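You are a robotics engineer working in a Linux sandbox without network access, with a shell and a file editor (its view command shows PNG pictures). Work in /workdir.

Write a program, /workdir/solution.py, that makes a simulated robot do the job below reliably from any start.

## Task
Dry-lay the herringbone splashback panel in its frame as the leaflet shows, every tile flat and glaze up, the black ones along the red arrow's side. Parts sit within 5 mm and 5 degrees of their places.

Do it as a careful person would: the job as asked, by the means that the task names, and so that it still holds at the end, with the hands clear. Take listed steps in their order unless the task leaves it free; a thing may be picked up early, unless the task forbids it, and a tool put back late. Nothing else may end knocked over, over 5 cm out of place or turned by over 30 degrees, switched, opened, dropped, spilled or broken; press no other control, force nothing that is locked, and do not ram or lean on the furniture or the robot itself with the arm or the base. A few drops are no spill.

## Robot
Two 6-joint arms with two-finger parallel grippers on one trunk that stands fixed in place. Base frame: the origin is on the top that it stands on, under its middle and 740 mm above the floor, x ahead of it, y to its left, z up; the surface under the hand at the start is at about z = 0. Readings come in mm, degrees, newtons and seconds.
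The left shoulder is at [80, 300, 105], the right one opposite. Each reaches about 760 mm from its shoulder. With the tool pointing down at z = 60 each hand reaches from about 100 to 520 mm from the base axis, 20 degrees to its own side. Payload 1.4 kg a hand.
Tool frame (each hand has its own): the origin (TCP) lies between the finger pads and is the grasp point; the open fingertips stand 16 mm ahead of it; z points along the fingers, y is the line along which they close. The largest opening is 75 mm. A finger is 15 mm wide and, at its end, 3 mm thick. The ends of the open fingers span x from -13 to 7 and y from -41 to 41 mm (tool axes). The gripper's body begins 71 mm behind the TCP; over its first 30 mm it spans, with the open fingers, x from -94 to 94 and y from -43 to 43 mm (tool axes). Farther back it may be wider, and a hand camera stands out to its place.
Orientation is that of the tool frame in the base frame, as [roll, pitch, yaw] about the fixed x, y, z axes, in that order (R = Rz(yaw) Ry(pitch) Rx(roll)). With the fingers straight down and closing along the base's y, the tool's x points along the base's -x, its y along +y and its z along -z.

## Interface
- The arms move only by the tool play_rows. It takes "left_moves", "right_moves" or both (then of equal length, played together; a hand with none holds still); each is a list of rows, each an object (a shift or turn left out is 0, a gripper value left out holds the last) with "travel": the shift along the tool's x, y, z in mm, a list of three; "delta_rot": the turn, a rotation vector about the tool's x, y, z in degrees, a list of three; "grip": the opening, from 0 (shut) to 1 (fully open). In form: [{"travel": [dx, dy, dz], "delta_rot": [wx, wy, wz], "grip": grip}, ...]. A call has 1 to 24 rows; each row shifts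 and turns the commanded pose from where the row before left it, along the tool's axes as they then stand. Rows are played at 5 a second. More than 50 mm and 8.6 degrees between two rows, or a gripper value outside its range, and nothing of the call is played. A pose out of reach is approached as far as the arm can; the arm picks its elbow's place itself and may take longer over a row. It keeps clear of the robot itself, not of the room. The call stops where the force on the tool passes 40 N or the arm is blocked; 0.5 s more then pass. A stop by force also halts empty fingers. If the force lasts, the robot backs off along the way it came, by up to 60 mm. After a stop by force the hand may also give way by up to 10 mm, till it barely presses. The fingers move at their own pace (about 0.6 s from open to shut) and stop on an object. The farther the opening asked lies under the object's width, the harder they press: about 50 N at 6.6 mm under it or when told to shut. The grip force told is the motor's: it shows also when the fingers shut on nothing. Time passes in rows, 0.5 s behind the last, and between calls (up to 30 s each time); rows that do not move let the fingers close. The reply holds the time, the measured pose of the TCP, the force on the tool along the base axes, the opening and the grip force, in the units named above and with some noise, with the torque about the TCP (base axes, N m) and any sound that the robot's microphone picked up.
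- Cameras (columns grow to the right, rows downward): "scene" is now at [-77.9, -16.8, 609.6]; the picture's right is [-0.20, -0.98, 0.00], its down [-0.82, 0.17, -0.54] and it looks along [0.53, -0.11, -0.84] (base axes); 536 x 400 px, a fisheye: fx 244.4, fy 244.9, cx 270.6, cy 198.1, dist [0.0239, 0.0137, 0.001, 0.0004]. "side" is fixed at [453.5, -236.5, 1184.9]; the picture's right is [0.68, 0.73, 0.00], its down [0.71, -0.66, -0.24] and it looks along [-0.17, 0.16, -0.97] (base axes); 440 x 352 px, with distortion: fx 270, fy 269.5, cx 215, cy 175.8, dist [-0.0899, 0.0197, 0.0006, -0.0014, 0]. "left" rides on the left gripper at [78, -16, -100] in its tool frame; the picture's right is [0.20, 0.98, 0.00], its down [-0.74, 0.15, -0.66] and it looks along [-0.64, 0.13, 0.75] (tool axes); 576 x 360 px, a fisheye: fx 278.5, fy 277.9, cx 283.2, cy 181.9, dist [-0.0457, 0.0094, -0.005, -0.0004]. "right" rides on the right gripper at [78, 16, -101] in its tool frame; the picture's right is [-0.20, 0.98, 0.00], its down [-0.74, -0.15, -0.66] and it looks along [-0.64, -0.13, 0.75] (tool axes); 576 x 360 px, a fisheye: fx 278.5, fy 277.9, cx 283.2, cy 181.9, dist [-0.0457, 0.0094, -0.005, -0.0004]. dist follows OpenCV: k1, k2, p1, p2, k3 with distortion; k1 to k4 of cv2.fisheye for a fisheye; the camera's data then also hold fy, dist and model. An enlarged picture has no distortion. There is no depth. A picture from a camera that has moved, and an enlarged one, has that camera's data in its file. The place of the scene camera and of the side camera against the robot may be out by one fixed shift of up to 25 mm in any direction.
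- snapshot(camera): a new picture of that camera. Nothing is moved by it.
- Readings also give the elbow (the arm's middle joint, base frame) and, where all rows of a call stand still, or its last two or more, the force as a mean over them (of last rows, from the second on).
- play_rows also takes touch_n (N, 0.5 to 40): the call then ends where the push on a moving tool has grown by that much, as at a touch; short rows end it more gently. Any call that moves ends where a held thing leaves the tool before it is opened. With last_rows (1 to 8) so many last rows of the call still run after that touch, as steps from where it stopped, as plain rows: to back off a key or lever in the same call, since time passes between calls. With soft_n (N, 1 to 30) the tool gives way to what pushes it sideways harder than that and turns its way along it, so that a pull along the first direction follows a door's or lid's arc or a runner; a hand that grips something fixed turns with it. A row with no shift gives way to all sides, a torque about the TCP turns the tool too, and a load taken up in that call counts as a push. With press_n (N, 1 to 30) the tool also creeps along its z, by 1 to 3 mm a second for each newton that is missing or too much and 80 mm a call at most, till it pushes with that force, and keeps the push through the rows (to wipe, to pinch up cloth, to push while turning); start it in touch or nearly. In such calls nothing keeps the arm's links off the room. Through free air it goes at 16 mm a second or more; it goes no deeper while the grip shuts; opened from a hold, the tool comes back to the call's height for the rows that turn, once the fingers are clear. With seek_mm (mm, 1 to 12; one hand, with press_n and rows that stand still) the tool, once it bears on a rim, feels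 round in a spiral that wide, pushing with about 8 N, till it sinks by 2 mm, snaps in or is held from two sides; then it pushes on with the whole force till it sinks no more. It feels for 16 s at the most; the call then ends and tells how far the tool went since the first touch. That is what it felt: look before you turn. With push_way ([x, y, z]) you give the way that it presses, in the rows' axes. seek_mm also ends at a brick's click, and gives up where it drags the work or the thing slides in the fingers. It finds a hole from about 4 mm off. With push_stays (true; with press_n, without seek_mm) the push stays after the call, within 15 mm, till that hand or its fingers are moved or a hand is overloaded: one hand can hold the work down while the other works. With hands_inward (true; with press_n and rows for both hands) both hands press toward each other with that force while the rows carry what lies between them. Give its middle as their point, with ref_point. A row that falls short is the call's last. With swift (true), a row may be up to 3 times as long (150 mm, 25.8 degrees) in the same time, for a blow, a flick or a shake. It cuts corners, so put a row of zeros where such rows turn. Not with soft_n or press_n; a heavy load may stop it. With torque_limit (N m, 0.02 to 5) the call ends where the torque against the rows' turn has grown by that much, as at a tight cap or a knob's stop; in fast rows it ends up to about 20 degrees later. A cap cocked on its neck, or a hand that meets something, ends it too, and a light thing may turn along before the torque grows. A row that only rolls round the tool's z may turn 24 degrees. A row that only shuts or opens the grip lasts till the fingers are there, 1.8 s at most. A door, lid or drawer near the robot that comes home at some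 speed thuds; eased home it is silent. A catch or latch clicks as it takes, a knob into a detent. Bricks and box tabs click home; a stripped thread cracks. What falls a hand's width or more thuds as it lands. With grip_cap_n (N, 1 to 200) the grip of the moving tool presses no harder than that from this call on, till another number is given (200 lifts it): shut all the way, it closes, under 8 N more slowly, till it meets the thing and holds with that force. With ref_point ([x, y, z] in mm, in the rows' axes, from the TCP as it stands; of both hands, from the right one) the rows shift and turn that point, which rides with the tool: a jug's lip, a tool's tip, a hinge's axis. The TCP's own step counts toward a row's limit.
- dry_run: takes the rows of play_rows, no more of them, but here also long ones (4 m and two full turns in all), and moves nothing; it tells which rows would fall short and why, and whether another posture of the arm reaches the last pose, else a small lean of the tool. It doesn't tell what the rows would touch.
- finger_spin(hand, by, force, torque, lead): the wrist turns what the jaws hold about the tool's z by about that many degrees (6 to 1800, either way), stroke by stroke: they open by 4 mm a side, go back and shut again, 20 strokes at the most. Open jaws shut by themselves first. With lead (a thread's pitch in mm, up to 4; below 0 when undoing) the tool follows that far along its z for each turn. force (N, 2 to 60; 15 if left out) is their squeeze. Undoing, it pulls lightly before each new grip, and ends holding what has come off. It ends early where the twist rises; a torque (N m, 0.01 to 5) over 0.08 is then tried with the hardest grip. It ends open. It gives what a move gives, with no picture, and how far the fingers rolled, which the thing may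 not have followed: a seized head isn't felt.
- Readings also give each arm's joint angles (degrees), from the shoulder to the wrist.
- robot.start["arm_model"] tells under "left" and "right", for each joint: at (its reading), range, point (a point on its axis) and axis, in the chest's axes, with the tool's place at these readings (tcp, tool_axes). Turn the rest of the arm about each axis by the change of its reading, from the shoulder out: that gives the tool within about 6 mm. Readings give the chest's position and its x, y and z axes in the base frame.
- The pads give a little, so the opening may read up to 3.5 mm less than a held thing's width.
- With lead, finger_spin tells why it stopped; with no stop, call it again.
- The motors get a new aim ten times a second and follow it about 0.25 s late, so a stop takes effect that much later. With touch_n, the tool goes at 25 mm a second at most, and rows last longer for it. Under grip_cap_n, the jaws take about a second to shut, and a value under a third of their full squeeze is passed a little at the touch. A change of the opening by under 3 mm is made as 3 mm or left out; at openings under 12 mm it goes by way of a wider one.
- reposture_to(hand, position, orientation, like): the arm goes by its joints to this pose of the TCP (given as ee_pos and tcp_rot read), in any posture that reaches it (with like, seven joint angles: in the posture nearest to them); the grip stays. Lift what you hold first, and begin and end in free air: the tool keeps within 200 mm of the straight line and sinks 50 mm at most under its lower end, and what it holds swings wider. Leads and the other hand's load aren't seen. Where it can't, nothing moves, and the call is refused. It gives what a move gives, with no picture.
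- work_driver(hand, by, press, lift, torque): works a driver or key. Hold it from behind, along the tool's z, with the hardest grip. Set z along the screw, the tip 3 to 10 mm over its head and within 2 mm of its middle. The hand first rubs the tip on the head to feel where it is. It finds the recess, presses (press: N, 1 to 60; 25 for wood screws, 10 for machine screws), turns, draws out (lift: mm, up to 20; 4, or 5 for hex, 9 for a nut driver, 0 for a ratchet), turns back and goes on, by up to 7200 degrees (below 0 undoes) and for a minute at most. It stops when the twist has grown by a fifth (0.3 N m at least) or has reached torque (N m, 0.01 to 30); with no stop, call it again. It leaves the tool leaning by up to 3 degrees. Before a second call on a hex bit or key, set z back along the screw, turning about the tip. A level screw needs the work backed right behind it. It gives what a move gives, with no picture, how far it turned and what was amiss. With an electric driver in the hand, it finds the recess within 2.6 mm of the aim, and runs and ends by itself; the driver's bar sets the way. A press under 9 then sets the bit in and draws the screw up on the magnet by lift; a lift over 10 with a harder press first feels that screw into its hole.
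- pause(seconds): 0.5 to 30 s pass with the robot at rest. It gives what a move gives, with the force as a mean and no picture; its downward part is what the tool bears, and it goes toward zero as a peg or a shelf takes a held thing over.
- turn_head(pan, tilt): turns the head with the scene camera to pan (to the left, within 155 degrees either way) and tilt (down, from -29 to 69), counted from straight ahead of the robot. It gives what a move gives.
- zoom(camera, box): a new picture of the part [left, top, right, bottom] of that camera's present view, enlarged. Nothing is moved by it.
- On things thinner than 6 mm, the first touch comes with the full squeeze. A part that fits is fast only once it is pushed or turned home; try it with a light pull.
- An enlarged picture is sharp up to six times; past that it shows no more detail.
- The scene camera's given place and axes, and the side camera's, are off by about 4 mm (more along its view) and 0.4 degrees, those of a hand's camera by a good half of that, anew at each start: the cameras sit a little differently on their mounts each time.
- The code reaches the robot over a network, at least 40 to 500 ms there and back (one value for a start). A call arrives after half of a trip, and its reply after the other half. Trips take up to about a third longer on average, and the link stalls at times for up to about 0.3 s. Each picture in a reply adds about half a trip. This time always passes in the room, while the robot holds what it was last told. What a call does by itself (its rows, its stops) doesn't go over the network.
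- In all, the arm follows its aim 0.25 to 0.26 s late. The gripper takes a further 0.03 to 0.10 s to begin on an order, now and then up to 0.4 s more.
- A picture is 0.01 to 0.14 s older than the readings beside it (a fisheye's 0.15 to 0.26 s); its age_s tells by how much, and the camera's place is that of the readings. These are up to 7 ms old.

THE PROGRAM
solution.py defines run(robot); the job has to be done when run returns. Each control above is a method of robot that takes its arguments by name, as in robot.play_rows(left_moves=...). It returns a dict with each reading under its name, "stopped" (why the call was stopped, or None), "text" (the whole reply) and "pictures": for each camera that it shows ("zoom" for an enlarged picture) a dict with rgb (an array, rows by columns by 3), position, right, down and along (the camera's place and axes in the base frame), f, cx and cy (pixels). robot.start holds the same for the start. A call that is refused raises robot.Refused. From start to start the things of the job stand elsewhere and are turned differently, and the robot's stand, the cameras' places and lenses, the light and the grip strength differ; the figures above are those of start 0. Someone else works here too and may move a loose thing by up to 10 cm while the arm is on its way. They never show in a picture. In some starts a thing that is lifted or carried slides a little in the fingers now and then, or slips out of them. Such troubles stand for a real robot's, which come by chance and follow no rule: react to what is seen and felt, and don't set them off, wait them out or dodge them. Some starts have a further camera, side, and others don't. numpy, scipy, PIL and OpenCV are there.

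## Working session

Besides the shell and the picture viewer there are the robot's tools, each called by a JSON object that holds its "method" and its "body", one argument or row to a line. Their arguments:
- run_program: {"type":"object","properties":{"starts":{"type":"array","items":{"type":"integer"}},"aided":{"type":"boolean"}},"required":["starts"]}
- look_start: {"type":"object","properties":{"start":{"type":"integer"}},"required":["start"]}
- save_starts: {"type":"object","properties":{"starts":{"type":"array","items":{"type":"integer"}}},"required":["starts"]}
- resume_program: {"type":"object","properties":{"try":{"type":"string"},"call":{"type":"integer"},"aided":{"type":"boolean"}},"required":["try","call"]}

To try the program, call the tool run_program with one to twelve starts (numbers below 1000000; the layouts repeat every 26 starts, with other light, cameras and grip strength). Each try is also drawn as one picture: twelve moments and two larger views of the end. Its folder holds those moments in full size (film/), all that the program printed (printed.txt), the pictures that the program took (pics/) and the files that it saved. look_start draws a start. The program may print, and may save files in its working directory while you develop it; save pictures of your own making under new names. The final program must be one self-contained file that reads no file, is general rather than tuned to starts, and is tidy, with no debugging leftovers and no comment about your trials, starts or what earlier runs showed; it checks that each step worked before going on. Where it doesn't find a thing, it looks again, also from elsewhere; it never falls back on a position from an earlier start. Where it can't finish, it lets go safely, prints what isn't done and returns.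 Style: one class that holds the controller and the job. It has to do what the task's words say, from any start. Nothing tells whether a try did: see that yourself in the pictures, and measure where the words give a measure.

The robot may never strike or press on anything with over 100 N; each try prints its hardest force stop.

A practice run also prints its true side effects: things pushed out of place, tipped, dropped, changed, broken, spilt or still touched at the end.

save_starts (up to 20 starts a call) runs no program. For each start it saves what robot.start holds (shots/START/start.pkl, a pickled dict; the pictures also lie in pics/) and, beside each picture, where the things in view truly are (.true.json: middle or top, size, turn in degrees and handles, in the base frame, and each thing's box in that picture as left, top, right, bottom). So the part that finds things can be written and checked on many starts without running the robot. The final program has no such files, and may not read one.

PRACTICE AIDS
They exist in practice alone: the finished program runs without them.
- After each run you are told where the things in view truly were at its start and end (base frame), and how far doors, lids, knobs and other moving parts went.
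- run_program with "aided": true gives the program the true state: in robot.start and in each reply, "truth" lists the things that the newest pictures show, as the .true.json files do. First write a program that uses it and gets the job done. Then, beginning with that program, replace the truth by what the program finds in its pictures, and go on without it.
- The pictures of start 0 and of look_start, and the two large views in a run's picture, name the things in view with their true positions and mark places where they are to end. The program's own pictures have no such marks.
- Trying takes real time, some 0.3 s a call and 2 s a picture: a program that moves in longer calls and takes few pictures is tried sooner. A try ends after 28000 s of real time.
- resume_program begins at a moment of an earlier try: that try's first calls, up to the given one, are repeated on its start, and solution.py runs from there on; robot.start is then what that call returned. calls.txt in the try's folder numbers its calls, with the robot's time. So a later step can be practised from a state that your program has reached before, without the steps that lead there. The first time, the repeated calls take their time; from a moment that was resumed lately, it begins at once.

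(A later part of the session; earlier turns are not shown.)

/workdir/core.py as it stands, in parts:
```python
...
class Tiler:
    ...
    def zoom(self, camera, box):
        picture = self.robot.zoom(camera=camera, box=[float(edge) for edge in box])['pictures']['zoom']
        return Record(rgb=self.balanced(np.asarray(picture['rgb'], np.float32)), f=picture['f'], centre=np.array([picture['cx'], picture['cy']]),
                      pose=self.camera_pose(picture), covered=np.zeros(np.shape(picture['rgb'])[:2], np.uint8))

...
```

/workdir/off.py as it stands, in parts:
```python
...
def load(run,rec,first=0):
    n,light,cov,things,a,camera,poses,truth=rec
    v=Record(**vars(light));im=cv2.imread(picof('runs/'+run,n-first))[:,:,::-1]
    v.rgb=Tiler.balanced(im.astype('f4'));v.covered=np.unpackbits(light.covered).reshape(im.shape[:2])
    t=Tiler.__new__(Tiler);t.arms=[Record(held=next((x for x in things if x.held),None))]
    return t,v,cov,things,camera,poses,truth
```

```bash
cd /workdir && cat dev.py lg.sh; ls runs | tail -14; grep -c . runs/034_start17/log.txt; grep -n "TROUBLE\|CRASH\|!!\|CHECK" runs/034_start17/log.txt | cut -c1-200
```

```text
# ======================================================================= development wrapper
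import pickle, traceback, time, os, collections
np.set_printoptions(precision=1, suppress=True, linewidth=200)
LOG = open('log.txt', 'w')
FITS = open('fits.pkl', 'wb')
MOVES = open('moves.txt', 'w')
RESUME = None


class Proxy:
    def __init__(self, robot):
        self.r, self.n, self.time, self.truth, self.last = robot, 0, 0, [], None
        self.start, self.Refused = robot.start, robot.Refused

    def __getattr__(self, name):
        def call(**kw):
            self.n += 1
            reply = getattr(self.r, name)(**kw)
            self.time = reply.get('time', self.time)
            if reply.get('truth'):
                self.truth = reply['truth']
            if name == 'play_rows':
                self.last = reply
                a = 'left' if 'left_moves' in kw else 'right'
                rows = kw[a + '_moves']
                print(self.n, a[0], len(rows), np.sum([r['travel'] for r in rows], 0), np.sum([r['delta_rot'] for r in rows], 0), 'pos', reply[a + '_ee_pos'], reply[a + '_tcp_rot'],
                      'q', reply[a + '_joint angles'], 'F', reply[a + '_force'], 'w', reply[a + '_width'], file=MOVES, flush=True)
                odd = [k for k in reply if 'reach' in k or 'sound' in k or 'heard' in k]
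                if reply['stopped'] or odd:
                    log('   !!', self.n, reply['stopped'], [(k[:24], str(reply[k])[:90]) for k in odd])
            return reply
        return call


def log(*a):
    print(*a, file=LOG, flush=True)


def overlay(view, res, k=1):
    im = np.ascontiguousarray(np.clip(view.rgb[:, :, ::-1], 0, 255).astype('u1'))
    e = res.edges
    for u, f, a, m, n, sc in zip(e.pixels, e.found, e.agrees, e.miss, e.normal, e.scale):
        p = u + m * sc * n
        cv2.circle(im, tuple(int(x) for x in np.clip(p, -999, 9999) * 16), 17, (0, 255, 0) if a else (0, 0, 255) if f else (255, 0, 255), -1, cv2.LINE_AA, 4)
    return im


def P(pose):
    r = np.degrees(Rotation.from_matrix(pose[:3, :3] @ turn('z', -yaw_of(pose))[:3, :3]).as_rotvec())
    return f'({pose[0,3]:.1f},{pose[1,3]:.1f},{pose[2,3]:.1f}|{yaw_of(pose):.1f}' + (f' t{tilt_of(pose):.1f})' if 0.3 < tilt_of(pose) < 90 else ')')


def C(c):
    return f'[{c[0]:.1f} {c[1]:.1f} {c[2]:.1f}|{np.degrees(c[3]):.1f} {np.degrees(c[4]):.1f} {np.degrees(c[5]):.1f}]'


class Dev(Tiler):
    depth = 0

    troubles = []

    def attempt(self, label, step):
        try:
            step()
        except Exception as trouble:
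            self.troubles.append(str(trouble)[:46])
            log('TROUBLE', self.robot.n, label, trouble)
            if not isinstance(trouble, RuntimeError):
                log('CRASH', traceback.format_exc())
            return False
        return True

    def true_of(self, tile):
        best = None
        for t in self.robot.truth:
            if tile.kind in t['name']:
                d = math.dist(t['centre'][:2], tile.pose[:2, 3])
                if d < 45 and (best is None or d < best[0]):
                    best = d, t
        if best is None:
            return ''
        t = best[1]
        c = transform(tile.pose, [0, 0, TILE[tile.kind][2] / 2])
        return f" est-true {c - np.array(t['centre'])} {wrapped(yaw_of(tile.pose) - t['yaw'], 90):.1f}"

    def look(self, arm, focus=None, *a, **k):
        before = None if focus is None else (self.true_pose(arm) @ arm.hold if focus is arm.held else focus.pose)
        before_doubt = arm.doubt
        r = super().look(arm, focus, *a, **k)
        n = self.robot.n
        cv2.imwrite(f'L{n:04d}.jpg', overlay(r.view, r), [1, 85])
        s = f'{"  " * self.depth}look {n} {arm.name[0]} tr={int(r.trusted)}{"W" if r.doubt is not before_doubt else ""} d{C(r.change)} sd{np.sqrt(np.diag(r.covariance))[:3]} n={r.edges.agrees.sum()}/{len(r.edges.agrees)}'
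        if focus is not None:
            s += f' foc={r.focus:.2f} {P(focus.pose)} moved{C(change_between(before, focus.pose))}' + self.true_of(focus)
            if focus.slot is not None:
                s += ' off' + C(change_between(self.frame.pose @ focus.slot.place, min(self.alike_poses(focus.kind, focus.pose), key=lambda p: abs(wrapped(yaw_of(p) - yaw_of(self.frame.pose @ focus.slot.place))))))
        log(s)
        return r

    def fit(self, view, pivot, covariance, things, *a, **k):
        light = Record(**{key: v for key, v in vars(view).items() if key not in ('rgb', 'covered')}, covered=np.packbits(view.covered))
        r = super().fit(view, pivot, covariance, things, *a, **k)
        if hasattr(view, 'tool') and len(things) > 1:
            pickle.dump((self.robot.n, light, covariance, [Record(kind=t.kind, pose=t.pose, spread=t.spread, held=any(t is arm.held for arm in self.arms)) for t in things], a, r.camera, r.poses, self.robot.truth), FITS)
            FITS.flush()
        return r

    def lock(self, arm, view, things):
        self.things = things
        return super().lock(arm, view, things)

    def settle(self, arm, goal, *a, **k):
        n = self.robot.n
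        ok = super().settle(arm, goal, *a, **k)
        log(f'{"  " * self.depth}settle {n}+{self.robot.n - n} ok={int(ok)} miss{C(change_between(self.true_pose(arm), goal))} lead{change_between(arm.reading, arm.command)[:3]}')
        return ok

    def route(self, arm, start, goal, opening, *a):
        poses = super().route(arm, start, goal, opening, *a)
        ROUTES.append((self.robot.n, arm.index, arm.error, start, goal, opening, poses))
        return poses

    def set_opening(self, arm, opening):
        super().set_opening(arm, opening)
        log(f'{"  " * self.depth}opening {opening:.1f} -> {arm.width}', P(self.true_pose(arm) @ arm.hold) if arm.held is not None else '')

    def work_on(self, slot):
        robot, self.robot = self.robot, None
        pickle.dump((dict(vars(self), park_swings=None), robot.start), open(f'S{robot.n:04d}.pkl', 'wb')) if SAVE else None
        self.robot = robot
        log(f'=== {self.robot.n} t={self.robot.time:.0f} {slot.name}')
        return super().work_on(slot)

    def check_panel(self):
        robot, self.robot = self.robot, None
        pickle.dump((dict(vars(self), park_swings=None), robot.start), open(f'S{robot.n:04d}.pkl', 'wb'))
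        self.robot = robot
        log(f'=== {self.robot.n} t={self.robot.time:.0f} CHECK')
        super().check_panel()
        log('offs', *[f'{np.linalg.norm((inverse(self.frame.pose @ s.place) @ s.tile.pose)[:2, 3]):.1f}' for s in self.slots if s.tile])

    def look_from(self, arm, tool):
        r = super().look_from(arm, tool)
        log('  ' * self.depth + 'sup', *[f'{t.kind[:3]}{min(a, 1.5 * b):.2f}' for t, a, b in zip(self.things, r.support, r.pinned)])
        return r


def traced(name, describe=None):
    def method(self, *a, **k):
        def d(x):
            if isinstance(x, np.ndarray):
                return P(x) if x.shape == (4, 4) else str(x)
            return getattr(x, 'name', None) or (x.kind + P(x.pose) if hasattr(x, 'kind') else str(x)[:9])
        log('  ' * self.depth + f'{name} {self.robot.n}', *map(d, a))
        self.depth += 1
        try:
            r = getattr(Tiler, name)(self, *a, **k)
        finally:
            self.depth -= 1
        if describe:
            log('  ' * self.depth + '->', describe(self, r))
        return r
    setattr(Dev, name, method)


for name in ('pick', 'put_down', 'drag', 'lay', 'calibrate', 'correct', 'nudge'):
    if hasattr(Tiler, name):
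        traced(name)
traced('inspect', lambda s, r: sum(map(s.is_done, s.slots)))
traced('find_lost', lambda s, r: ' '.join(t.kind[:3] + P(t.pose) for t in s.tiles[-2:]))
traced('fallen_in', lambda s, r: None if r is None else P(r))
for name in ('survey', 'search'):
    traced(name, lambda s, r: f'frame {P(s.frame.pose)} {len(s.tiles)} ' + ' '.join(t.kind[:3] + P(t.pose) for t in s.tiles if t.slot is None))
SAVE = True
ROUTES = []


def job(t):
    t.finish()


def run(robot):
    proxy = Proxy(robot)
    t0 = time.time()
    try:
        if RESUME:
            state, proxy.start = pickle.load(open('/workdir/runs/' + RESUME, 'rb'))
            proxy.n = int(RESUME[-8:-4])
            t = Dev.__new__(Dev)
            vars(t).update(state)
            t.robot = proxy
            for arm in t.arms:
                vars(arm).setdefault('lost', None)
                vars(arm).setdefault('backdrop', 0.0)
                if arm.lost is not None: arm.lost.spread = LOOSE
            vars(t).setdefault('fallen', [])
            t.park_swings = itertools.cycle((105, 35, 68))
            for slot in t.slots:
                slot.steps = 0
            for tile in t.tiles:
                tile.spread = next((s for s in (LOOSE, LAID, HELD, ASKEW, PERCHED) if s.shape == tile.spread.shape and np.allclose(s, tile.spread)), tile.spread)
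            job(t)
        else:
            t = Dev(proxy)
            t.run()
    except Exception:
        traceback.print_exc()
        log(traceback.format_exc())
    print('calls', proxy.n, 'time', proxy.time, 'real', round(time.time() - t0), 'done', sum(map(t.is_done, t.slots)), dict(collections.Counter(t.troubles).most_common(4)))
    pickle.dump(ROUTES, open('routes.pkl', 'wb'))
    log('END', [(x['name'], x['centre'], x['yaw']) for x in proxy.truth])
    log('frame', t.frame and P(t.frame.pose))
#!/bin/sh
# lg.sh run from_call to_call [width]
awk -v a=$2 -v b=$3 '{for(i=1;i<=3;i++) if($i ~ /^[0-9]+(\+[0-9]+)?$/ && $1!="->" && $1!="opening"){n=$i+0;break}} n>=a&&n<=b' runs/$1/log.txt | cut -c1-${4:-210}
032_start9
033_start9
034_start15
034_start17
034_start19
034_start21
034_start24
034_start27
034_start29
034_start34
034_start36
034_start42
034_start50
034_start6
586
550:TROUBLE 843 blue tile (column 3, row 5) the fingers did not close on the blue tile
584:TROUBLE 870 blue tile (column 3, row 5) no blue tile is within reach
```

```bash
cd /workdir && grep -n "^===" runs/034_start17/log.txt | cut -c1-100 | tail -24; sed -n '455,590p' runs/034_start17/log.txt | grep -v settle | cut -c1-200
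```

```text
207:=== 350 t=374 blue tile (column 3, row 2)
229:=== 380 t=410 green tile (column 4, row 2)
250:=== 407 t=436 green tile (column 3, row 3)
271:=== 435 t=466 green tile (column 2, row 4)
292:=== 456 t=490 green tile (column 1, row 5)
313:=== 483 t=523 white tile (column 4, row 4)
334:=== 511 t=552 white tile (column 5, row 3)
355:=== 541 t=584 white tile (column 6, row 2)
376:=== 565 t=607 blue tile (column 3, row 5)
384:=== 577 t=622 blue tile (column 3, row 5)
392:=== 591 t=640 blue tile (column 3, row 5)
406:=== 626 t=684 blue tile (column 3, row 5)
457:=== 730 t=780 blue tile (column 3, row 5)
467:=== 741 t=792 blue tile (column 3, row 5)
478:=== 755 t=810 blue tile (column 3, row 5)
489:=== 769 t=826 blue tile (column 3, row 5)
499:=== 785 t=845 blue tile (column 3, row 5)
509:=== 798 t=861 blue tile (column 3, row 5)
519:=== 810 t=877 blue tile (column 3, row 5)
529:=== 821 t=887 blue tile (column 3, row 5)
539:=== 834 t=899 blue tile (column 3, row 5)
541:=== 834 t=899 blue tile (column 3, row 5)
551:=== 843 t=908 blue tile (column 3, row 5)
569:=== 863 t=948 blue tile (column 3, row 5)
    look 730 l tr=1 d[-0.2 -0.2 0.9|-0.1 0.1 -0.1] sd[0.2 0.3 0.2] n=680/760 foc=0.75 (217.9,281.4,15.7|0.2 t8.2) moved[-2.8 -1.8 5.7|-8.7 -0.5 -0.4] est-true [-15.    6.2   6.6] 0.2 off[-1.1 -2.4 6.3
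  -> 14
=== 730 t=780 blue tile (column 3, row 5)
correct 730 blue tile (column 3, row 5)
  nudge 730 blue(217.9,281.4,15.7|0.2 t8.2) (219.1,284.8,15.7|0.2 t8.2)
    drag 730 left blue(217.9,281.4,15.7|0.2 t8.2) (-0.0,-0.0,28.0|87.8) [1.2 3.4 0. ] True
      look 732 l tr=1 d[-0.8 1.7 -0.1|-0.2 0.0 -0.1] sd[0.3 0.4 0.4] n=503/588 foc=0.89 (220.7,279.3,17.2|0.3 t6.4) moved[2.8 -2.0 1.5|1.7 -0.9 0.2] est-true [-12.3   4.    8.2] 0.3 off[1.7 -4.5 7.8|-
    inspect 738 left blue(222.8,285.2,9.4|0.3)
      look 739 l tr=1 d[-0.0 0.0 0.1|-0.2 -0.0 -0.1] sd[0.3 0.4 0.3] n=493/550 foc=0.89 (221.9,280.4,14.9|-0.8 t5.6) moved[-0.8 -4.7 5.5|-4.8 -2.8 -1.0] est-true [-12.3   4.9   5.9] -0.8 off[2.9 -3.4 
      look 741 l tr=1 d[-0.2 -0.2 0.0|-0.1 0.1 0.0] sd[0.2 0.4 0.3] n=428/445 foc=0.98 (221.8,280.6,15.9|-0.2 t5.1) moved[-0.1 0.1 1.0|0.1 0.9 0.5] est-true [-12.4   5.1   6.8] -0.2 off[2.8 -3.2 6.5|-
    -> 14
=== 741 t=792 blue tile (column 3, row 5)
correct 741 blue tile (column 3, row 5)
  nudge 741 blue(221.8,280.6,15.9|-0.2 t5.1) (218.6,284.7,15.9|-0.2 t5.1)
    drag 741 left blue(221.8,280.6,15.9|-0.2 t5.1) (0.0,0.0,28.0|-94.0) [-3.2  4.1  0. ] True
      look 744 l tr=1 d[-1.1 -1.4 -0.1|-0.2 -0.3 0.2] sd[0.3 0.4 0.4] n=663/817 foc=0.86 (219.6,285.0,15.8|0.7 t2.6) moved[-2.2 4.5 -0.0|2.8 0.3 0.9] est-true [-14.6   9.2   6.8] 0.7 off[0.6 1.2 6.4|-
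      look 746 l tr=1 d[-0.8 -0.3 0.6|-0.2 -0.1 -0.1] sd[0.2 0.4 0.4] n=573/713 foc=0.95 (219.3,286.2,16.7|0.4 t1.5) moved[-0.3 1.2 0.9|1.3 0.4 -0.4] est-true [-14.8  10.3   7.7] 0.4 off[0.3 2.4 7.3|-
    inspect 752 left blue(215.6,290.9,9.4|0.4)
      look 753 l tr=1 d[0.4 -1.3 -0.5|0.0 -0.1 -0.2] sd[0.2 0.4 0.4] n=592/725 foc=0.97 (219.3,289.9,16.8|0.7 t4.6) moved[3.6 -1.0 7.4|4.5 -1.0 0.3] est-true [-13.8  12.4   7.8] 0.7 off[0.2 6.1 7.4|4.
      look 755 l tr=1 d[-0.4 1.2 0.4|0.2 -0.1 0.2] sd[0.2 0.4 0.4] n=563/659 foc=0.80 (219.1,286.9,14.7|0.5 t5.4) moved[-0.2 -3.0 -2.0|0.8 -0.2 -0.3] est-true [-14.1   9.3   5.7] 0.5 off[0.0 3.1 5.3|5
    -> 13
=== 755 t=810 blue tile (column 3, row 5)
correct 755 blue tile (column 3, row 5)
  nudge 755 blue(219.1,286.9,14.7|0.5 t5.4) (218.8,282.8,14.7|0.5 t5.4)
    drag 755 left blue(219.1,286.9,14.7|0.5 t5.4) (-0.0,-0.0,28.0|81.9) [-0.3 -4.   0. ] True
      look 758 l tr=1 d[-0.8 1.9 -0.1|-0.1 -0.0 -0.1] sd[0.3 0.4 0.4] n=530/625 foc=0.93 (220.3,280.7,15.3|-0.5 t3.8) moved[1.3 -6.2 0.6|-8.8 0.0 -1.0] est-true [-12.8   4.1   6.3] -0.5 off[1.3 -3.1 5
      look 760 l tr=1 d[-0.1 0.8 0.1|0.2 0.1 0.0] sd[0.2 0.4 0.4] n=502/573 foc=0.88 (220.3,280.8,16.0|-0.3 t4.0) moved[-0.1 0.1 0.7|-0.4 0.4 0.2] est-true [-12.8   4.2   7. ] -0.3 off[1.2 -3.0 6.6|-3
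    inspect 766 left blue(219.7,273.4,9.4|-0.3)
      look 767 l tr=1 d[0.3 1.3 -0.4|-0.3 -0.0 0.2] sd[0.2 0.4 0.4] n=516/591 foc=0.85 (220.8,278.2,16.3|-1.1 t8.8) moved[1.2 4.8 6.9|-8.3 -2.8 -0.6] est-true [-12.4   3.    7.3] -1.1 off[1.8 -5.6 6.9
      look 769 l tr=1 d[-0.3 -1.2 0.4|-0.2 0.0 -0.2] sd[0.2 0.4 0.3] n=491/523 foc=0.98 (221.3,282.0,14.0|-0.3 t5.4) moved[0.4 3.8 -2.3|3.1 1.4 0.6] est-true [-11.9   6.5   5. ] -0.3 off[2.2 -1.8 4.6|
    -> 13
=== 769 t=826 blue tile (column 3, row 5)
correct 769 blue tile (column 3, row 5)
  nudge 769 blue(221.3,282.0,14.0|-0.3 t5.4) (218.8,284.8,14.0|-0.3 t5.4)
    drag 769 left blue(221.3,282.0,14.0|-0.3 t5.4) (0.0,0.0,28.0|-93.1) [-2.5  2.8  0. ] True
      look 772 l tr=1 d[-1.1 -1.2 0.1|-0.1 -0.3 0.1] sd[0.3 0.4 0.4] n=655/803 foc=0.69 (219.3,284.2,13.8|0.3 t4.2) moved[-2.0 2.2 -0.2|1.3 -0.1 0.6] est-true [-13.8   8.6   4.8] 0.3 off[0.3 0.4 4.4|-
    inspect 782 left blue(216.7,287.0,9.4|0.3)
      look 783 l tr=1 d[-0.5 -0.9 -0.1|-0.3 -0.1 -0.0] sd[0.2 0.4 0.4] n=579/712 foc=0.97 (219.0,290.0,16.3|0.8 t4.1) moved[2.2 3.0 6.9|3.9 -1.3 0.4] est-true [-14.2  12.6   7.3] 0.8 off[-0.1 6.2 6.9|
      look 785 l tr=1 d[0.0 0.6 0.1|0.2 -0.2 0.1] sd[0.2 0.4 0.4] n=549/648 foc=0.80 (218.9,286.6,13.9|0.2 t4.8) moved[-0.0 -3.4 -2.4|0.8 0.3 -0.5] est-true [-14.2   9.2   4.8] 0.2 off[-0.1 2.8 4.5|4.
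    -> 13
=== 785 t=845 blue tile (column 3, row 5)
correct 785 blue tile (column 3, row 5)
  nudge 785 blue(218.9,286.6,13.9|0.2 t4.8) (218.8,282.8,13.9|0.2 t4.8)
    drag 785 left blue(218.9,286.6,13.9|0.2 t4.8) (-0.0,-0.0,28.0|82.3) [-0.1 -3.8  0. ] True
      look 788 l tr=1 d[-0.6 1.8 -0.0|-0.1 -0.0 -0.1] sd[0.3 0.4 0.4] n=540/636 foc=0.85 (220.9,282.8,12.2|-0.6 t2.2) moved[1.9 -3.9 -1.7|-6.6 -0.1 -0.8] est-true [-12.3   6.    3.2] -0.6 off[1.9 -1.0
    inspect 795 left blue(220.7,278.6,9.4|-0.6)
      look 796 l tr=1 d[-0.2 1.3 -0.1|-0.1 0.0 0.1] sd[0.2 0.4 0.4] n=499/562 foc=0.97 (220.3,278.3,17.2|0.1 t4.7) moved[-0.4 -0.4 7.8|-4.7 -0.6 0.7] est-true [-13.8   3.7   8.1] 0.1 off[1.2 -5.5 7.8|
      look 798 l tr=1 d[0.2 -1.1 0.1|-0.2 0.0 -0.1] sd[0.2 0.4 0.3] n=470/507 foc=0.95 (220.9,280.6,15.1|0.1 t6.4) moved[0.6 2.4 -2.1|-1.7 0.4 -0.0] est-true [-13.1   6.3   6.1] 0.1 off[1.9 -3.2 5.7|-
    -> 13
=== 798 t=861 blue tile (column 3, row 5)
correct 798 blue tile (column 3, row 5)
  nudge 798 blue(220.9,280.6,15.1|0.1 t6.4) (219.0,284.8,15.1|0.1 t6.4)
    drag 798 left blue(220.9,280.6,15.1|0.1 t6.4) (0.0,0.0,28.0|-93.3) [-1.9  4.2  0. ] True
      look 801 l tr=1 d[-0.1 -1.4 0.6|-0.1 -0.3 0.2] sd[0.3 0.4 0.4] n=656/795 foc=0.93 (219.6,285.0,15.8|0.3 t1.0) moved[-1.3 4.4 0.7|5.4 -0.0 0.2] est-true [-14.5  10.1   6.8] 0.3 off[0.6 1.2 6.4|-0
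    inspect 807 left blue(216.8,290.9,9.4|0.3)
      look 808 l tr=1 d[-0.7 -0.7 -0.8|-0.1 -0.2 -0.1] sd[0.2 0.4 0.4] n=570/716 foc=0.83 (219.4,290.0,17.6|-0.0 t1.0) moved[2.6 -1.0 8.2|-0.1 -1.0 -0.3] est-true [-14.7  15.    8.6] -0.0 off[0.4 6.1 
      look 810 l tr=1 d[-0.5 0.1 0.3|0.1 -0.1 0.1] sd[0.2 0.4 0.4] n=557/648 foc=0.82 (218.5,285.5,15.8|-0.1 t8.7) moved[-0.9 -4.5 -1.8|8.7 1.9 -0.0] est-true [-15.4   9.6   6.7] -0.1 off[-0.5 1.6 6.4
    -> 13
=== 810 t=877 blue tile (column 3, row 5)
correct 810 blue tile (column 3, row 5)
  nudge 810 blue(218.5,285.5,15.8|-0.1 t8.7) (219.2,282.5,15.8|-0.1 t8.7)
    drag 810 left blue(218.5,285.5,15.8|-0.1 t8.7) (0.0,0.0,28.0|-99.6) [ 0.7 -2.9  0. ] True
      look 812 l tr=1 d[-0.4 -2.2 -0.8|-0.1 -0.2 -0.3] sd[0.3 0.4 0.3] n=673/826 foc=0.95 (220.2,285.6,18.0|0.4 t4.6) moved[1.7 0.1 2.2|-4.0 -0.9 0.4] est-true [-13.8  10.1   8.9] 0.4 off[1.2 1.8 8.6|
    inspect 818 left blue(221.1,281.8,9.4|0.4)
      look 819 l tr=1 d[0.4 0.3 -0.4|-0.0 -0.3 0.2] sd[0.3 0.4 0.4] n=590/736 foc=0.95 (220.1,286.2,17.2|0.3 t3.4) moved[-1.0 4.4 7.8|-3.4 -0.4 -0.1] est-true [-13.9  11.6   8.2] 0.3 off[1.1 2.4 7.8|-
      look 821 l tr=1 d[-0.9 0.3 0.7|0.2 0.0 0.0] sd[0.2 0.4 0.3] n=543/622 foc=0.82 (218.9,285.2,15.4|-0.2 t8.8) moved[-1.2 -1.0 -1.8|12.1 1.1 -0.5] est-true [-15.    9.3   6.4] -0.2 off[-0.1 1.4 6.0
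    -> 13
=== 821 t=887 blue tile (column 3, row 5)
correct 821 blue tile (column 3, row 5)
  nudge 821 blue(218.9,285.2,15.4|-0.2 t8.8) (219.2,282.2,15.4|-0.2 t8.8)
    drag 821 left blue(218.9,285.2,15.4|-0.2 t8.8) (0.0,0.0,28.0|-99.7) [ 0.2 -3.   0. ] True
      look 823 l tr=1 d[-0.3 -2.1 -0.8|-0.2 -0.3 -0.3] sd[0.3 0.4 0.4] n=651/807 foc=0.95 (220.1,285.4,17.8|0.2 t4.5) moved[1.2 0.2 2.4|-4.2 -0.6 0.4] est-true [-13.8   9.9   8.8] 0.2 off[1.1 1.6 8.4|
    inspect 831 left blue(220.6,279.5,9.4|0.2)
      look 832 l tr=1 d[0.1 0.3 -0.4|-0.0 -0.2 0.2] sd[0.3 0.4 0.4] n=595/740 foc=0.89 (220.1,286.0,17.3|0.1 t3.8) moved[-0.5 6.5 7.9|-3.8 -0.0 -0.1] est-true [-13.9  11.4   8.3] 0.1 off[1.1 2.2 7.9|-
      look 834 l tr=1 d[-0.6 0.2 0.4|0.2 -0.0 0.1] sd[0.2 0.4 0.4] n=546/626 foc=0.84 (219.0,285.3,15.9|0.1 t8.5) moved[-1.1 -0.7 -1.4|12.2 0.3 -0.0] est-true [-15.    9.4   6.8] 0.1 off[-0.0 1.5 6.5|
    -> 13
=== 834 t=899 blue tile (column 3, row 5)
correct 834 blue tile (column 3, row 5)
=== 834 t=899 blue tile (column 3, row 5)
pick 834 left blue(219.0,285.3,15.9|0.1 t8.5) (219.0,285.3,15.9|-89.9 t8.5) 0
  look 836 l tr=1 d[0.3 -1.8 0.1|-0.0 -0.1 -0.3] sd[0.2 0.3 0.2] n=657/766 foc=0.95 (219.2,285.9,19.1|-89.4 t4.1) moved[0.2 0.6 3.2|-4.4 -0.8 0.5] est-true [-14.9  10.5  10.1] 0.6
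  look 840 l tr=1 d[-0.1 0.3 0.7|0.2 -0.1 -0.0] sd[0.2 0.4 0.3] n=507/592 foc=0.95 (218.8,287.6,18.7|-89.7 t3.0) moved[-0.3 1.7 -0.3|-1.1 0.3 -0.3] est-true [-15.2  12.3   9.7] 0.3
  opening 0.0 -> 0.0 
  opening 63.0 -> 63.2 
TROUBLE 843 blue tile (column 3, row 5) the fingers did not close on the blue tile
=== 843 t=908 blue tile (column 3, row 5)
find_lost 845 left
  look 847 l tr=1 d[-0.4 -0.1 0.1|-0.1 -0.1 0.2] sd[0.3 0.4 0.3] n=664/773
  sup fra0.99 whi1.00 whi1.00 whi1.00 whi0.00 blu0.80 whi1.00 blu0.00 gre0.83 gre0.49 bla0.00 gre0.73 gre1.00 bla0.00
  fallen_in 847 namespace blue(218.8,287.6,18.7|-89.7 t3.0)
  -> None
  look 849 l tr=1 d[-0.7 -0.9 0.7|-0.3 -0.2 -0.2] sd[0.4 0.4 0.2] n=703/825
  sup fra0.94 whi1.00 whi1.00 whi1.00 whi1.00 blu0.80 whi1.00 blu0.96 gre0.80 gre0.65 bla0.00 bla0.00 gre0.66 gre1.00 bla0.00
  fallen_in 849 namespace blue(218.8,287.6,18.7|-89.7 t3.0)
  -> (222.4,284.1,10.5|0.6 t1.1)
  inspect 849 left blue(222.4,284.1,10.5|0.6 t1.1)
    look 850 l tr=1 d[0.1 -0.0 -0.1|0.0 0.0 0.0] sd[0.3 0.3 0.2] n=747/863 foc=0.91 (222.6,284.2,11.0|0.6 t1.5) moved[0.2 0.1 0.5|0.0 -0.5 0.0] est-true [-11.5   9.3   2. ] 0.6
    look 852 l tr=1 d[0.3 0.2 -0.4|0.2 -0.0 0.2] sd[0.2 0.4 0.3] n=544/647 foc=0.68 (219.8,284.8,13.7|0.3 t7.6) moved[-2.8 0.5 2.7|8.2 1.1 -0.2] est-true [-14.2   9.    4.6] 0.3
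  -> 13
-> bla(412.5,156.2,9.4|-89.9) blu(219.8,284.8,13.7|0.3 t7.6)
drag 852 left blue(219.8,284.8,13.7|0.3 t7.6) (0.0,0.0,28.0|-99.9) [-40.   0.   0.] True
  look 854 l tr=1 d[-1.0 -1.2 -0.5|0.1 -0.3 -0.3] sd[0.3 0.4 0.4] n=679/838 foc=0.95 (220.1,285.3,17.4|0.5 t3.7) moved[0.3 0.5 3.7|-4.0 -0.1 0.2] est-true [-13.9   9.9   8.4] 0.5
=== 863 t=948 blue tile (column 3, row 5)
find_lost 863 left
  look 865 l tr=1 d[-0.5 0.0 0.1|0.2 -0.3 0.3] sd[0.2 0.6 0.4] n=433/558
  sup fra0.60 whi1.00 whi0.99 whi1.00 whi0.00 blu0.75 whi1.00 gre0.76 gre0.00 gre0.66 gre0.81
  fallen_in 865 namespace blue(176.3,285.0,17.1|0.5 t3.7)
  -> None
  look 867 l tr=1 d[-0.8 -0.5 0.4|-0.3 0.1 -0.1] sd[0.3 0.4 0.2] n=697/833
  sup fra0.92 whi1.00 whi1.00 whi1.00 whi0.75 blu0.70 whi1.00 blu0.50 gre0.87 gre0.55 bla0.25 bla0.00 gre0.64 gre1.00 bla0.72
  fallen_in 867 namespace blue(176.3,285.0,17.1|0.5 t3.7)
  -> (220.8,281.6,10.5|0.6 t3.8)
  inspect 867 left blue(220.8,281.6,10.5|0.6 t3.8)
    look 868 l tr=1 d[0.3 0.1 0.0|0.1 -0.2 0.1] sd[0.3 0.3 0.2] n=712/863 foc=0.68 (220.6,282.8,9.7|0.5 t3.3) moved[-0.2 1.2 -0.8|1.0 0.0 -0.1] est-true [-11.8   7.9   0.7] 0.5
    look 870 l tr=1 d[-0.0 -0.1 -0.3|0.1 0.0 0.0] sd[0.2 0.3 0.3] n=557/633 foc=1.00 (220.1,283.0,9.5|0.3 t1.4) moved[-0.5 0.2 -0.2|1.8 1.9 -0.2] est-true [-12.    7.9   0.5] 0.3
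  -> 13
-> bla(412.6,156.4,9.4|-89.9) blu(219.8,282.8,9.4|0.3)
TROUBLE 870 blue tile (column 3, row 5) no blue tile is within reach
END [('black pencil tile', [425.0, 355.0, 17.0], 90.0), ('black pencil tile', [425.0, 251.0, 17.0], -90.0), ('black pencil tile', [425.0, 148.0, 17.0], 90.0), ('square blue tile', [232.0, 275.0, 15.0]
frame (308.1,257.9,-0.0|0.1)
```

```bash
cd /workdir && sed -n '376,456p' runs/034_start17/log.txt | grep -v settle | cut -c1-190; cat tile.py; python tile.py 2 1.0 runs/034_start17/L0739.jpg runs/034_start17/L0753.jpg runs/034_start17/L0819.jpg runs/034_start17/L0821.jpg
```

```text
=== 565 t=607 blue tile (column 3, row 5)
nudge 565 green(220.7,360.9,9.4|89.9) (220.7,363.4,9.4|89.9)
  drag 565 left green(220.7,360.9,9.4|89.9) (-0.0,-0.0,28.0|20.9) [2.5 0.  0. ] True
    look 567 l tr=1 d[-1.4 0.6 -0.2|-0.3 -0.1 -0.2] sd[0.3 0.4 0.3] n=389/401 foc=1.00 (221.2,361.3,9.4|89.9) moved[0.5 0.4 -0.0|-0.0 0.0 -0.1] est-true [-11.8   7.3   0.4] -0.1 off[2.3 -0.5
  inspect 576 left green(221.2,364.0,9.4|89.9)
    look 577 l tr=1 d[-0.5 0.7 0.3|-0.3 -0.0 0.2] sd[0.4 0.4 0.3] n=375/384 foc=0.93 (220.8,362.0,8.5|89.8 t1.5) moved[-0.4 -2.0 -0.9|0.8 1.3 -0.1] est-true [-12.1   7.9  -0.5] -0.2 off[1.9 
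  -> 14
=== 577 t=622 blue tile (column 3, row 5)
nudge 577 white(247.7,232.6,9.4|-1.2) (247.7,230.1,9.4|-1.2)
  drag 577 left white(247.7,232.6,9.4|-1.2) (0.0,0.0,28.0|-108.5) [ 0.1 -2.5  0. ] True
    look 580 l tr=1 d[-1.2 -0.9 0.6|-0.1 -0.4 0.1] sd[0.3 0.4 0.3] n=594/681 foc=1.00 (247.7,232.0,9.4|0.2) moved[0.0 -0.7 -0.0|0.0 0.0 1.4] est-true [-11.3   8.    0.4] 0.2 off[2.6 0.1 -0.0
  inspect 590 left white(247.8,229.2,9.4|0.2)
    look 591 l tr=1 d[-0.8 -1.2 -0.5|-0.0 -0.1 -0.2] sd[0.3 0.4 0.3] n=570/651 foc=1.00 (247.7,232.0,9.2|0.3) moved[-0.1 2.8 -0.2|-0.0 -0.0 0.1] est-true [-11.3   8.    0.2] 0.3 off[2.6 0.1 
  -> 14
=== 591 t=640 blue tile (column 3, row 5)
pick 591 right blue(566.6,-40.5,0.0|47.1) (566.6,-40.5,0.0|47.1) 30
  look 596 r tr=1 d[-0.4 -1.5 2.6|0.4 -0.5 -0.1] sd[2.3 2.5 0.8] n=44/44 foc=1.00 (568.5,-37.9,0.0|47.2) moved[1.8 2.5 -0.0|-0.0 0.0 0.1] est-true [-11.5  10.1   0. ] 0.2
  look 605 r tr=1 d[-0.0 0.2 0.4|-0.6 0.4 0.0] sd[2.1 2.3 0.5] n=44/44 foc=1.00 (568.3,-38.4,0.0|47.0) moved[-0.2 -0.4 -0.0|0.0 -0.0 -0.2] est-true [-11.7   9.6   0. ] 0.0
  opening 0.0 -> 50.3 
  look 612 r tr=0 d[0.0 0.0 0.0|0.0 0.0 0.0] sd[2.2 2.4 1. ] n=26/26 foc=1.00 (567.1,-39.2,15.7|47.1) moved[-0.7 -1.3 -0.2|0.2 -0.1 0.1] est-true [-11.    8.7  -1.3] 0.1
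put_down 614 right (276.0,32.0,0.0|60.0)
  look 616 r tr=1 d[-0.1 -4.4 -1.6|-0.1 -0.5 0.1] sd[0.6 1.3 1.2] n=116/118 foc=1.00 (279.8,26.4,39.1|59.8 t0.8) moved[0.2 -4.3 -1.6|-0.2 -0.4 0.0] est-true [-12.2   4.4   1.1] -0.2
  opening 65.0 -> 65.5 
  look 624 r tr=1 d[0.4 1.1 -0.8|-0.3 -0.1 0.0] sd[0.6 0.9 0.5] n=118/137 foc=0.98 (276.4,33.0,0.0|60.3) moved[-0.6 1.8 0.0|0.0 -0.0 0.3] est-true [-11.6   7.    0. ] 0.3
=== 626 t=684 blue tile (column 3, row 5)
pick 626 left blue(276.4,33.0,0.0|60.3) (276.4,33.0,0.0|-119.7) 0
  look 631 l tr=1 d[-1.5 -0.2 1.2|0.1 -0.6 0.1] sd[0.8 0.4 0.6] n=234/237 foc=1.00 (277.3,34.5,0.0|-119.5) moved[0.9 1.5 -0.0|0.0 0.0 0.2] est-true [-10.7   8.5   0. ] 0.5
  look 635 l tr=1 d[-0.2 -0.5 0.6|-0.1 -0.2 -0.1] sd[0.7 0.2 0.5] n=160/163 foc=1.00 (277.3,34.3,0.0|-119.7) moved[0.0 -0.2 -0.0|0.0 0.0 -0.1] est-true [-10.7   8.3   0. ] 0.3
  look 637 l tr=1 d[-0.3 -0.3 0.1|-0.1 -0.0 -0.1] sd[0.6 0.1 0.4] n=153/156 foc=1.00 (277.4,34.2,0.0|-119.6) moved[0.1 -0.1 -0.0|0.0 0.0 0.0] est-true [-10.6   8.2   0. ] 0.4
  opening 0.0 -> 50.3 
  look 640 l tr=1 d[0.2 -0.2 -0.2|0.1 0.1 -0.0] sd[0.6 0.2 0.6] n=165/167 foc=1.00 (276.0,36.3,10.7|-119.3 t0.9) moved[0.4 -0.4 -0.1|0.3 0.1 0.2] est-true [-10.9   8.2  -0.3] 0.7
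lay 642 left blue tile (column 3, row 5) (220.3,283.6,9.4|0.1)
  look 644 l tr=1 d[1.0 -0.8 0.3|0.1 -0.3 -0.1] sd[0.2 0.4 0.3] n=476/558 foc=0.96 (219.1,279.9,38.2|-0.2) moved[0.9 -0.9 0.5|0.1 -0.4 -0.1] est-true [-11.9   7.9  -0.8] 0.8
  look 647 l tr=1 d[0.1 -0.4 -0.1|-0.1 -0.1 0.0] sd[0.2 0.4 0.3] n=386/462 foc=0.86 (211.5,282.6,30.5|-0.5 t4.4) moved[-4.8 -1.0 3.5|0.6 -4.3 -0.5] est-true [-16.9   6.6   3.5] -0.5
  look 649 l tr=1 d[0.5 0.4 0.1|0.4 -0.2 -0.4] sd[0.2 0.4 0.3] n=366/400 foc=0.90 (218.0,284.8,25.0|0.4 t0.8) moved[0.6 0.8 0.3|0.3 -0.7 -0.1] est-true [-17.1   6.8   4. ] -0.6
  look 664 l tr=1 d[-0.9 0.3 0.7|-0.3 0.3 0.6] sd[0.2 0.4 0.3] n=351/390 foc=0.90 (216.6,283.6,20.2|0.8 t0.4) moved[-1.0 0.2 0.6|-0.3 0.3 0.6] est-true [-16.5   6.7   3.2] -0.2
  look 675 l tr=1 d[1.7 0.0 -1.2|0.1 -0.5 -0.2] sd[0.2 0.4 0.3] n=421/494 foc=0.93 (218.4,282.8,34.6|-0.7 t1.2) moved[1.9 0.1 -1.3|0.1 -0.5 -0.4] est-true [-16.7   6.8   3.6] 0.3
  look 679 l tr=1 d[-0.6 0.2 0.4|-0.2 0.3 0.2] sd[0.2 0.4 0.3] n=362/382 foc=0.93 (215.3,283.5,25.3|0.6 t0.6) moved[-0.7 0.1 0.4|-0.2 0.2 0.4] est-true [-17.6   7.4   4.3] 0.6
  look 689 l tr=1 d[-1.1 -0.3 0.3|0.0 0.2 -0.1] sd[0.2 0.4 0.3] n=384/418 foc=0.93 (217.1,283.0,23.0|-0.1 t0.4) moved[-1.2 -0.4 0.3|0.0 0.2 -0.1] est-true [-16.9   7.    4. ] -0.1
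  look 700 l tr=1 d[1.4 0.8 -0.3|-0.1 -0.3 0.1] sd[0.2 0.4 0.3] n=450/522 foc=0.93 (218.4,283.1,40.7|-0.6 t1.5) moved[1.5 0.7 -0.5|0.0 -0.2 -0.2] est-true [-16.7   8.    3.7] -0.6
  look 705 l tr=1 d[0.6 -1.3 0.0|-0.0 -0.1 -0.2] sd[0.2 0.4 0.3] n=382/412 foc=0.93 (216.6,282.4,25.3|0.4) moved[0.5 -1.6 0.3|-0.1 -0.1 0.2] est-true [-16.4   7.4   3.3] 0.4
  look 707 l tr=1 d[-0.4 -0.1 0.1|0.1 -0.0 -0.0] sd[0.2 0.4 0.3] n=397/428 foc=0.90 (217.1,284.0,24.7|-0.2) moved[-0.3 0.2 -0.1|0.1 -0.1 -0.1] est-true [-16.9   7.    3.7] -0.2
  look 716 l tr=1 d[-1.2 0.5 0.2|-0.0 0.3 0.1] sd[0.2 0.4 0.3] n=355/398 foc=0.90 (217.2,284.3,22.8|0.1 t0.6) moved[-1.3 0.4 0.2|0.0 0.4 -0.0] est-true [-16.7   7.3   3.8] 0.1
  opening 60.0 -> 60.5 
  inspect 727 left blue(216.2,283.4,9.4|-0.2)
    look 728 l tr=1 d[1.3 0.1 -0.4|0.1 -0.5 0.0] sd[0.2 0.4 0.3] n=539/620 foc=1.00 (220.7,283.2,10.0|0.6 t1.3) moved[4.5 -0.2 0.6|0.6 1.2 0.8] est-true [-12.2   7.1   1. ] 0.6 off[1.7 -0.6 
    look 730 l tr=1 d[-0.2 -0.2 0.9|-0.1 0.1 -0.1] sd[0.2 0.3 0.2] n=680/760 foc=0.75 (217.9,281.4,15.7|0.2 t8.2) moved[-2.8 -1.8 5.7|-8.7 -0.5 -0.4] est-true [-15.    6.2   6.6] 0.2 off[-1.
  -> 14
import cv2,sys,numpy as np
def mont(ims,cols=3,size=None):
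    H=max(i.shape[0] for i in ims);W=max(i.shape[1] for i in ims)
    g=[cv2.copyMakeBorder(i,0,H-i.shape[0],0,W-i.shape[1],0) for i in ims]
    while len(g)%cols:g.append(g[0]*0)
    m=np.vstack([np.hstack(g[i:i+cols]) for i in range(0,len(g),cols)])
    if size: m=cv2.resize(m,None,fx=size,fy=size,interpolation=cv2.INTER_AREA)
    return m
if __name__=='__main__':
    ims=[]
    for f in sys.argv[3:]:
        i=cv2.imread(f);cv2.putText(i,f.split('/')[-1][:-4],(5,20),0,0.6,(0,255,255),1);ims.append(i)
    cv2.imwrite('/workdir/pics/z.png',mont(ims,int(sys.argv[1]),float(sys.argv[2])))
```

View /workdir/pics/z.png

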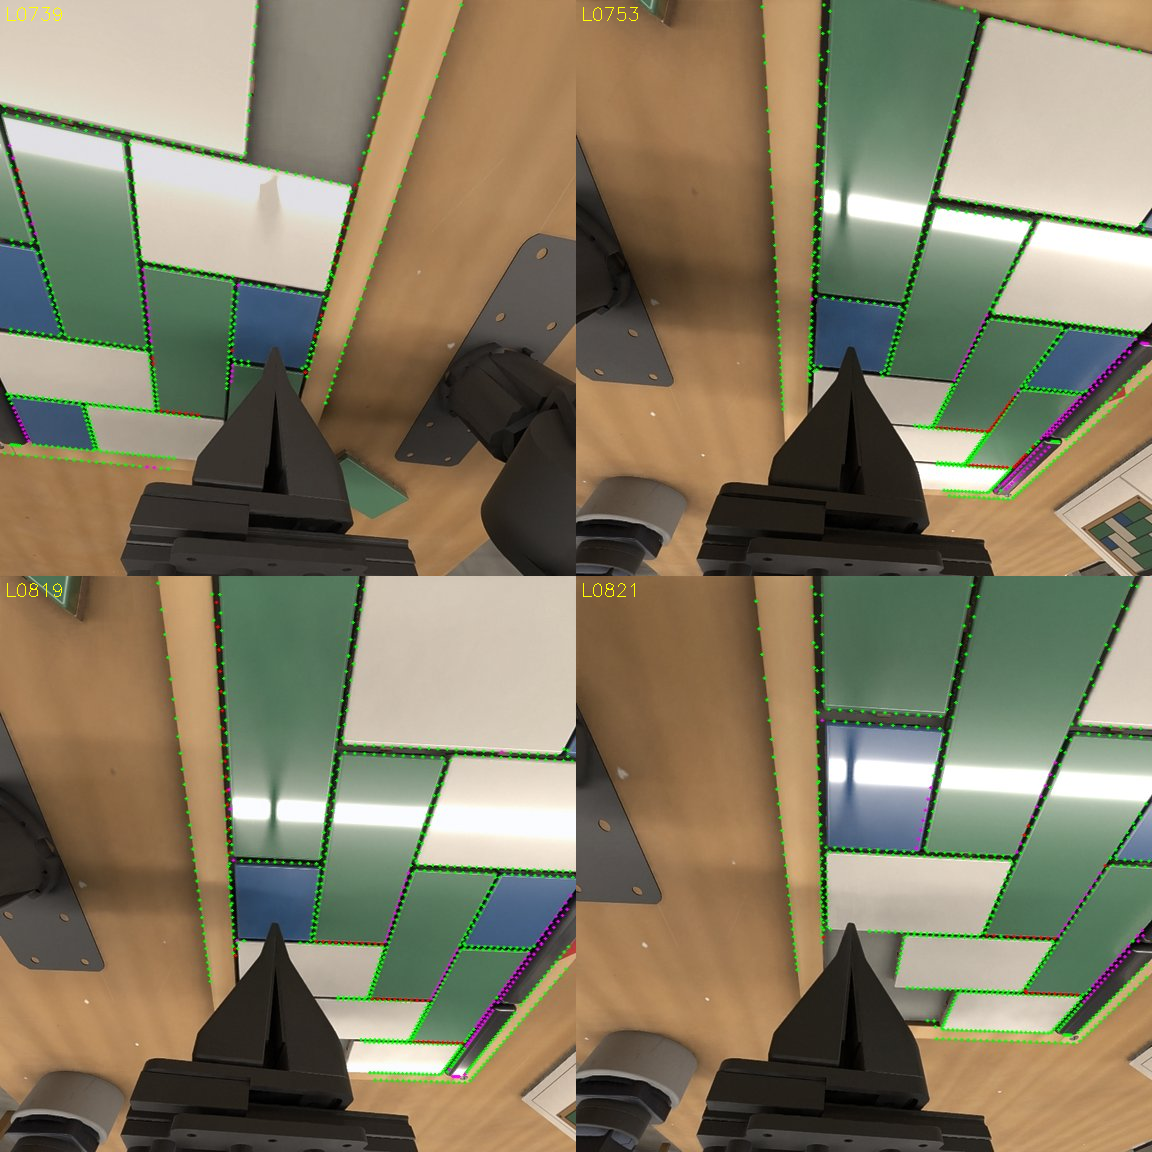

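```bash
cd /workdir && cat replay.py | head -50; ls runs/034_start17/pics | sed -n '1,3p;$p'; ls runs/034_start17/pics | wc -l
```

```text
"""offline survey from the pictures of a run"""
import pickle,glob,json,numpy as np,cv2
from core import *
from reach import truth
np.set_printoptions(precision=1,suppress=True,linewidth=200)
def pic(f):
    d=json.load(open(f[:-3]+'json'));d['rgb']=cv2.imread(f)[:,:,::-1];return d
def survey(run):
    s=int(run.split('start')[1]);start=pickle.load(open(f'shots/{s%26}/start.pkl','rb'))
    zs=iter(sorted(glob.glob(f'runs/{run}/pics/*zoom.png')))
    t=Tiler(Record(start=start,zoom=lambda **k:{'pictures':{'zoom':pic(next(zs))}}))
    t.scene_pose=t.camera_pose(pic(f'runs/{run}/pics/002_scene.png'))
    def park(arm,swing=68): arm.reading=arm.command=t.about_base(arm,math.copysign(swing,arm.base[1]),200,110)
    t.park=park
    mb=t.map_bench
    def keep(plan): t.plan0=plan;mb(plan)
    t.map_bench=keep
    t.survey();del t.park,t.map_bench
    return t
def draw(t,name='pics/z.png',extra=()):
    im=np.zeros(t.bench.top.shape+(3,),'u1');im[t.bench.top]=(60,60,60);im[t.bench.bare]+=np.uint8((0,40,80));im[t.bench.to_leaflet==0]=(0,0,255)
    def poly(o,c): cv2.polylines(im,[np.int32((o[:,:2]-MAP_LOW)[:,::-1]/2)],True,c,1)
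    for o,_ in t.obstacles(None): poly(o,(255,255,255))
    for o in extra: poly(o,(0,255,0))
    cv2.imwrite(name,im[::-1,::-1]);return im
if __name__=='__main__':
    import sys
    ims=[draw(survey(r)) for r in sys.argv[1:]]
    cv2.imwrite('pics/z.png',np.vstack([i[::-1,::-1] for i in ims]))
000_left.json
000_left.png
000_right.json
924_zoom.png
402
```

```bash
cd /workdir && cat > refit.py <<'E'
"""offline: reload hand views of a run"""
import pickle,glob,json,numpy as np,cv2,re
from core import *
np.set_printoptions(precision=1,suppress=True,linewidth=200)
def fits(run):
    f=open(f'runs/{run}/fits.pkl','rb');out={}
    while True:
        try: e=pickle.load(f)
        except EOFError: return out
        out.setdefault(e[0],[]).append(e)
def picmap(run):
    """call number -> picture file"""
    zs=sorted(glob.glob(f'runs/{run}/pics/*zoom.png'),key=lambda f:int(f.split('/')[-1].split('_')[0]))
    return zs
E
head -5 runs/034_start17/calls.txt; grep -c . runs/034_start17/calls.txt; grep -n "zoom" runs/034_start17/calls.txt | tail -3; ls runs/034_start17/pics | grep png | tail -3; grep -l "fits.pkl" *.py; sed -n 1,40p t35.py
```

```text
1 1.4 s turn_head
2 1.5 s snapshot
3 5.1 s play_rows
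4 8.7 s play_rows
5 8.7 s zoom
872
867:867 952.4 s zoom
868:868 954.0 s zoom
870:870 955.4 s zoom
921_zoom.png
922_zoom.png
924_zoom.png
dev.py
off.py
refit.py
solution.py
from t18 import *
import sys
def P(p): return None if p is None else f'({p[0,3]:.0f},{p[1,3]:.0f},{p[2,3]:.0f}|{yaw_of(p):.0f} t{tilt_of(p):.0f})'
run=sys.argv[1];F=off.fits(run);kind=sys.argv[2];x,y=map(float,sys.argv[3:5]);ims=[]
for n in map(int,sys.argv[5:]):
    _,v,cov,things,camera,poses,tr=off.load(run,F[n][0]);v.pose=camera
    t=state(run,n+100)
    p=t.fallen_in(v,t.stray(kind,flat(x,y,0)));print(n,P(p))
    im=np.ascontiguousarray(np.clip(v.rgb[:,:,::-1],0,255).astype('u1'))
    if p is not None: cv2.polylines(im,[np.int32(t.pixels(v,rectangle(p,*TILE[kind])))],True,(0,0,255),1)
    ims.append(cv2.resize(im,None,fx=.7,fy=.7))
cv2.imwrite('pics/z.png',np.vstack([np.hstack(ims[i:i+2]) for i in range(0,len(ims),2)]))
```

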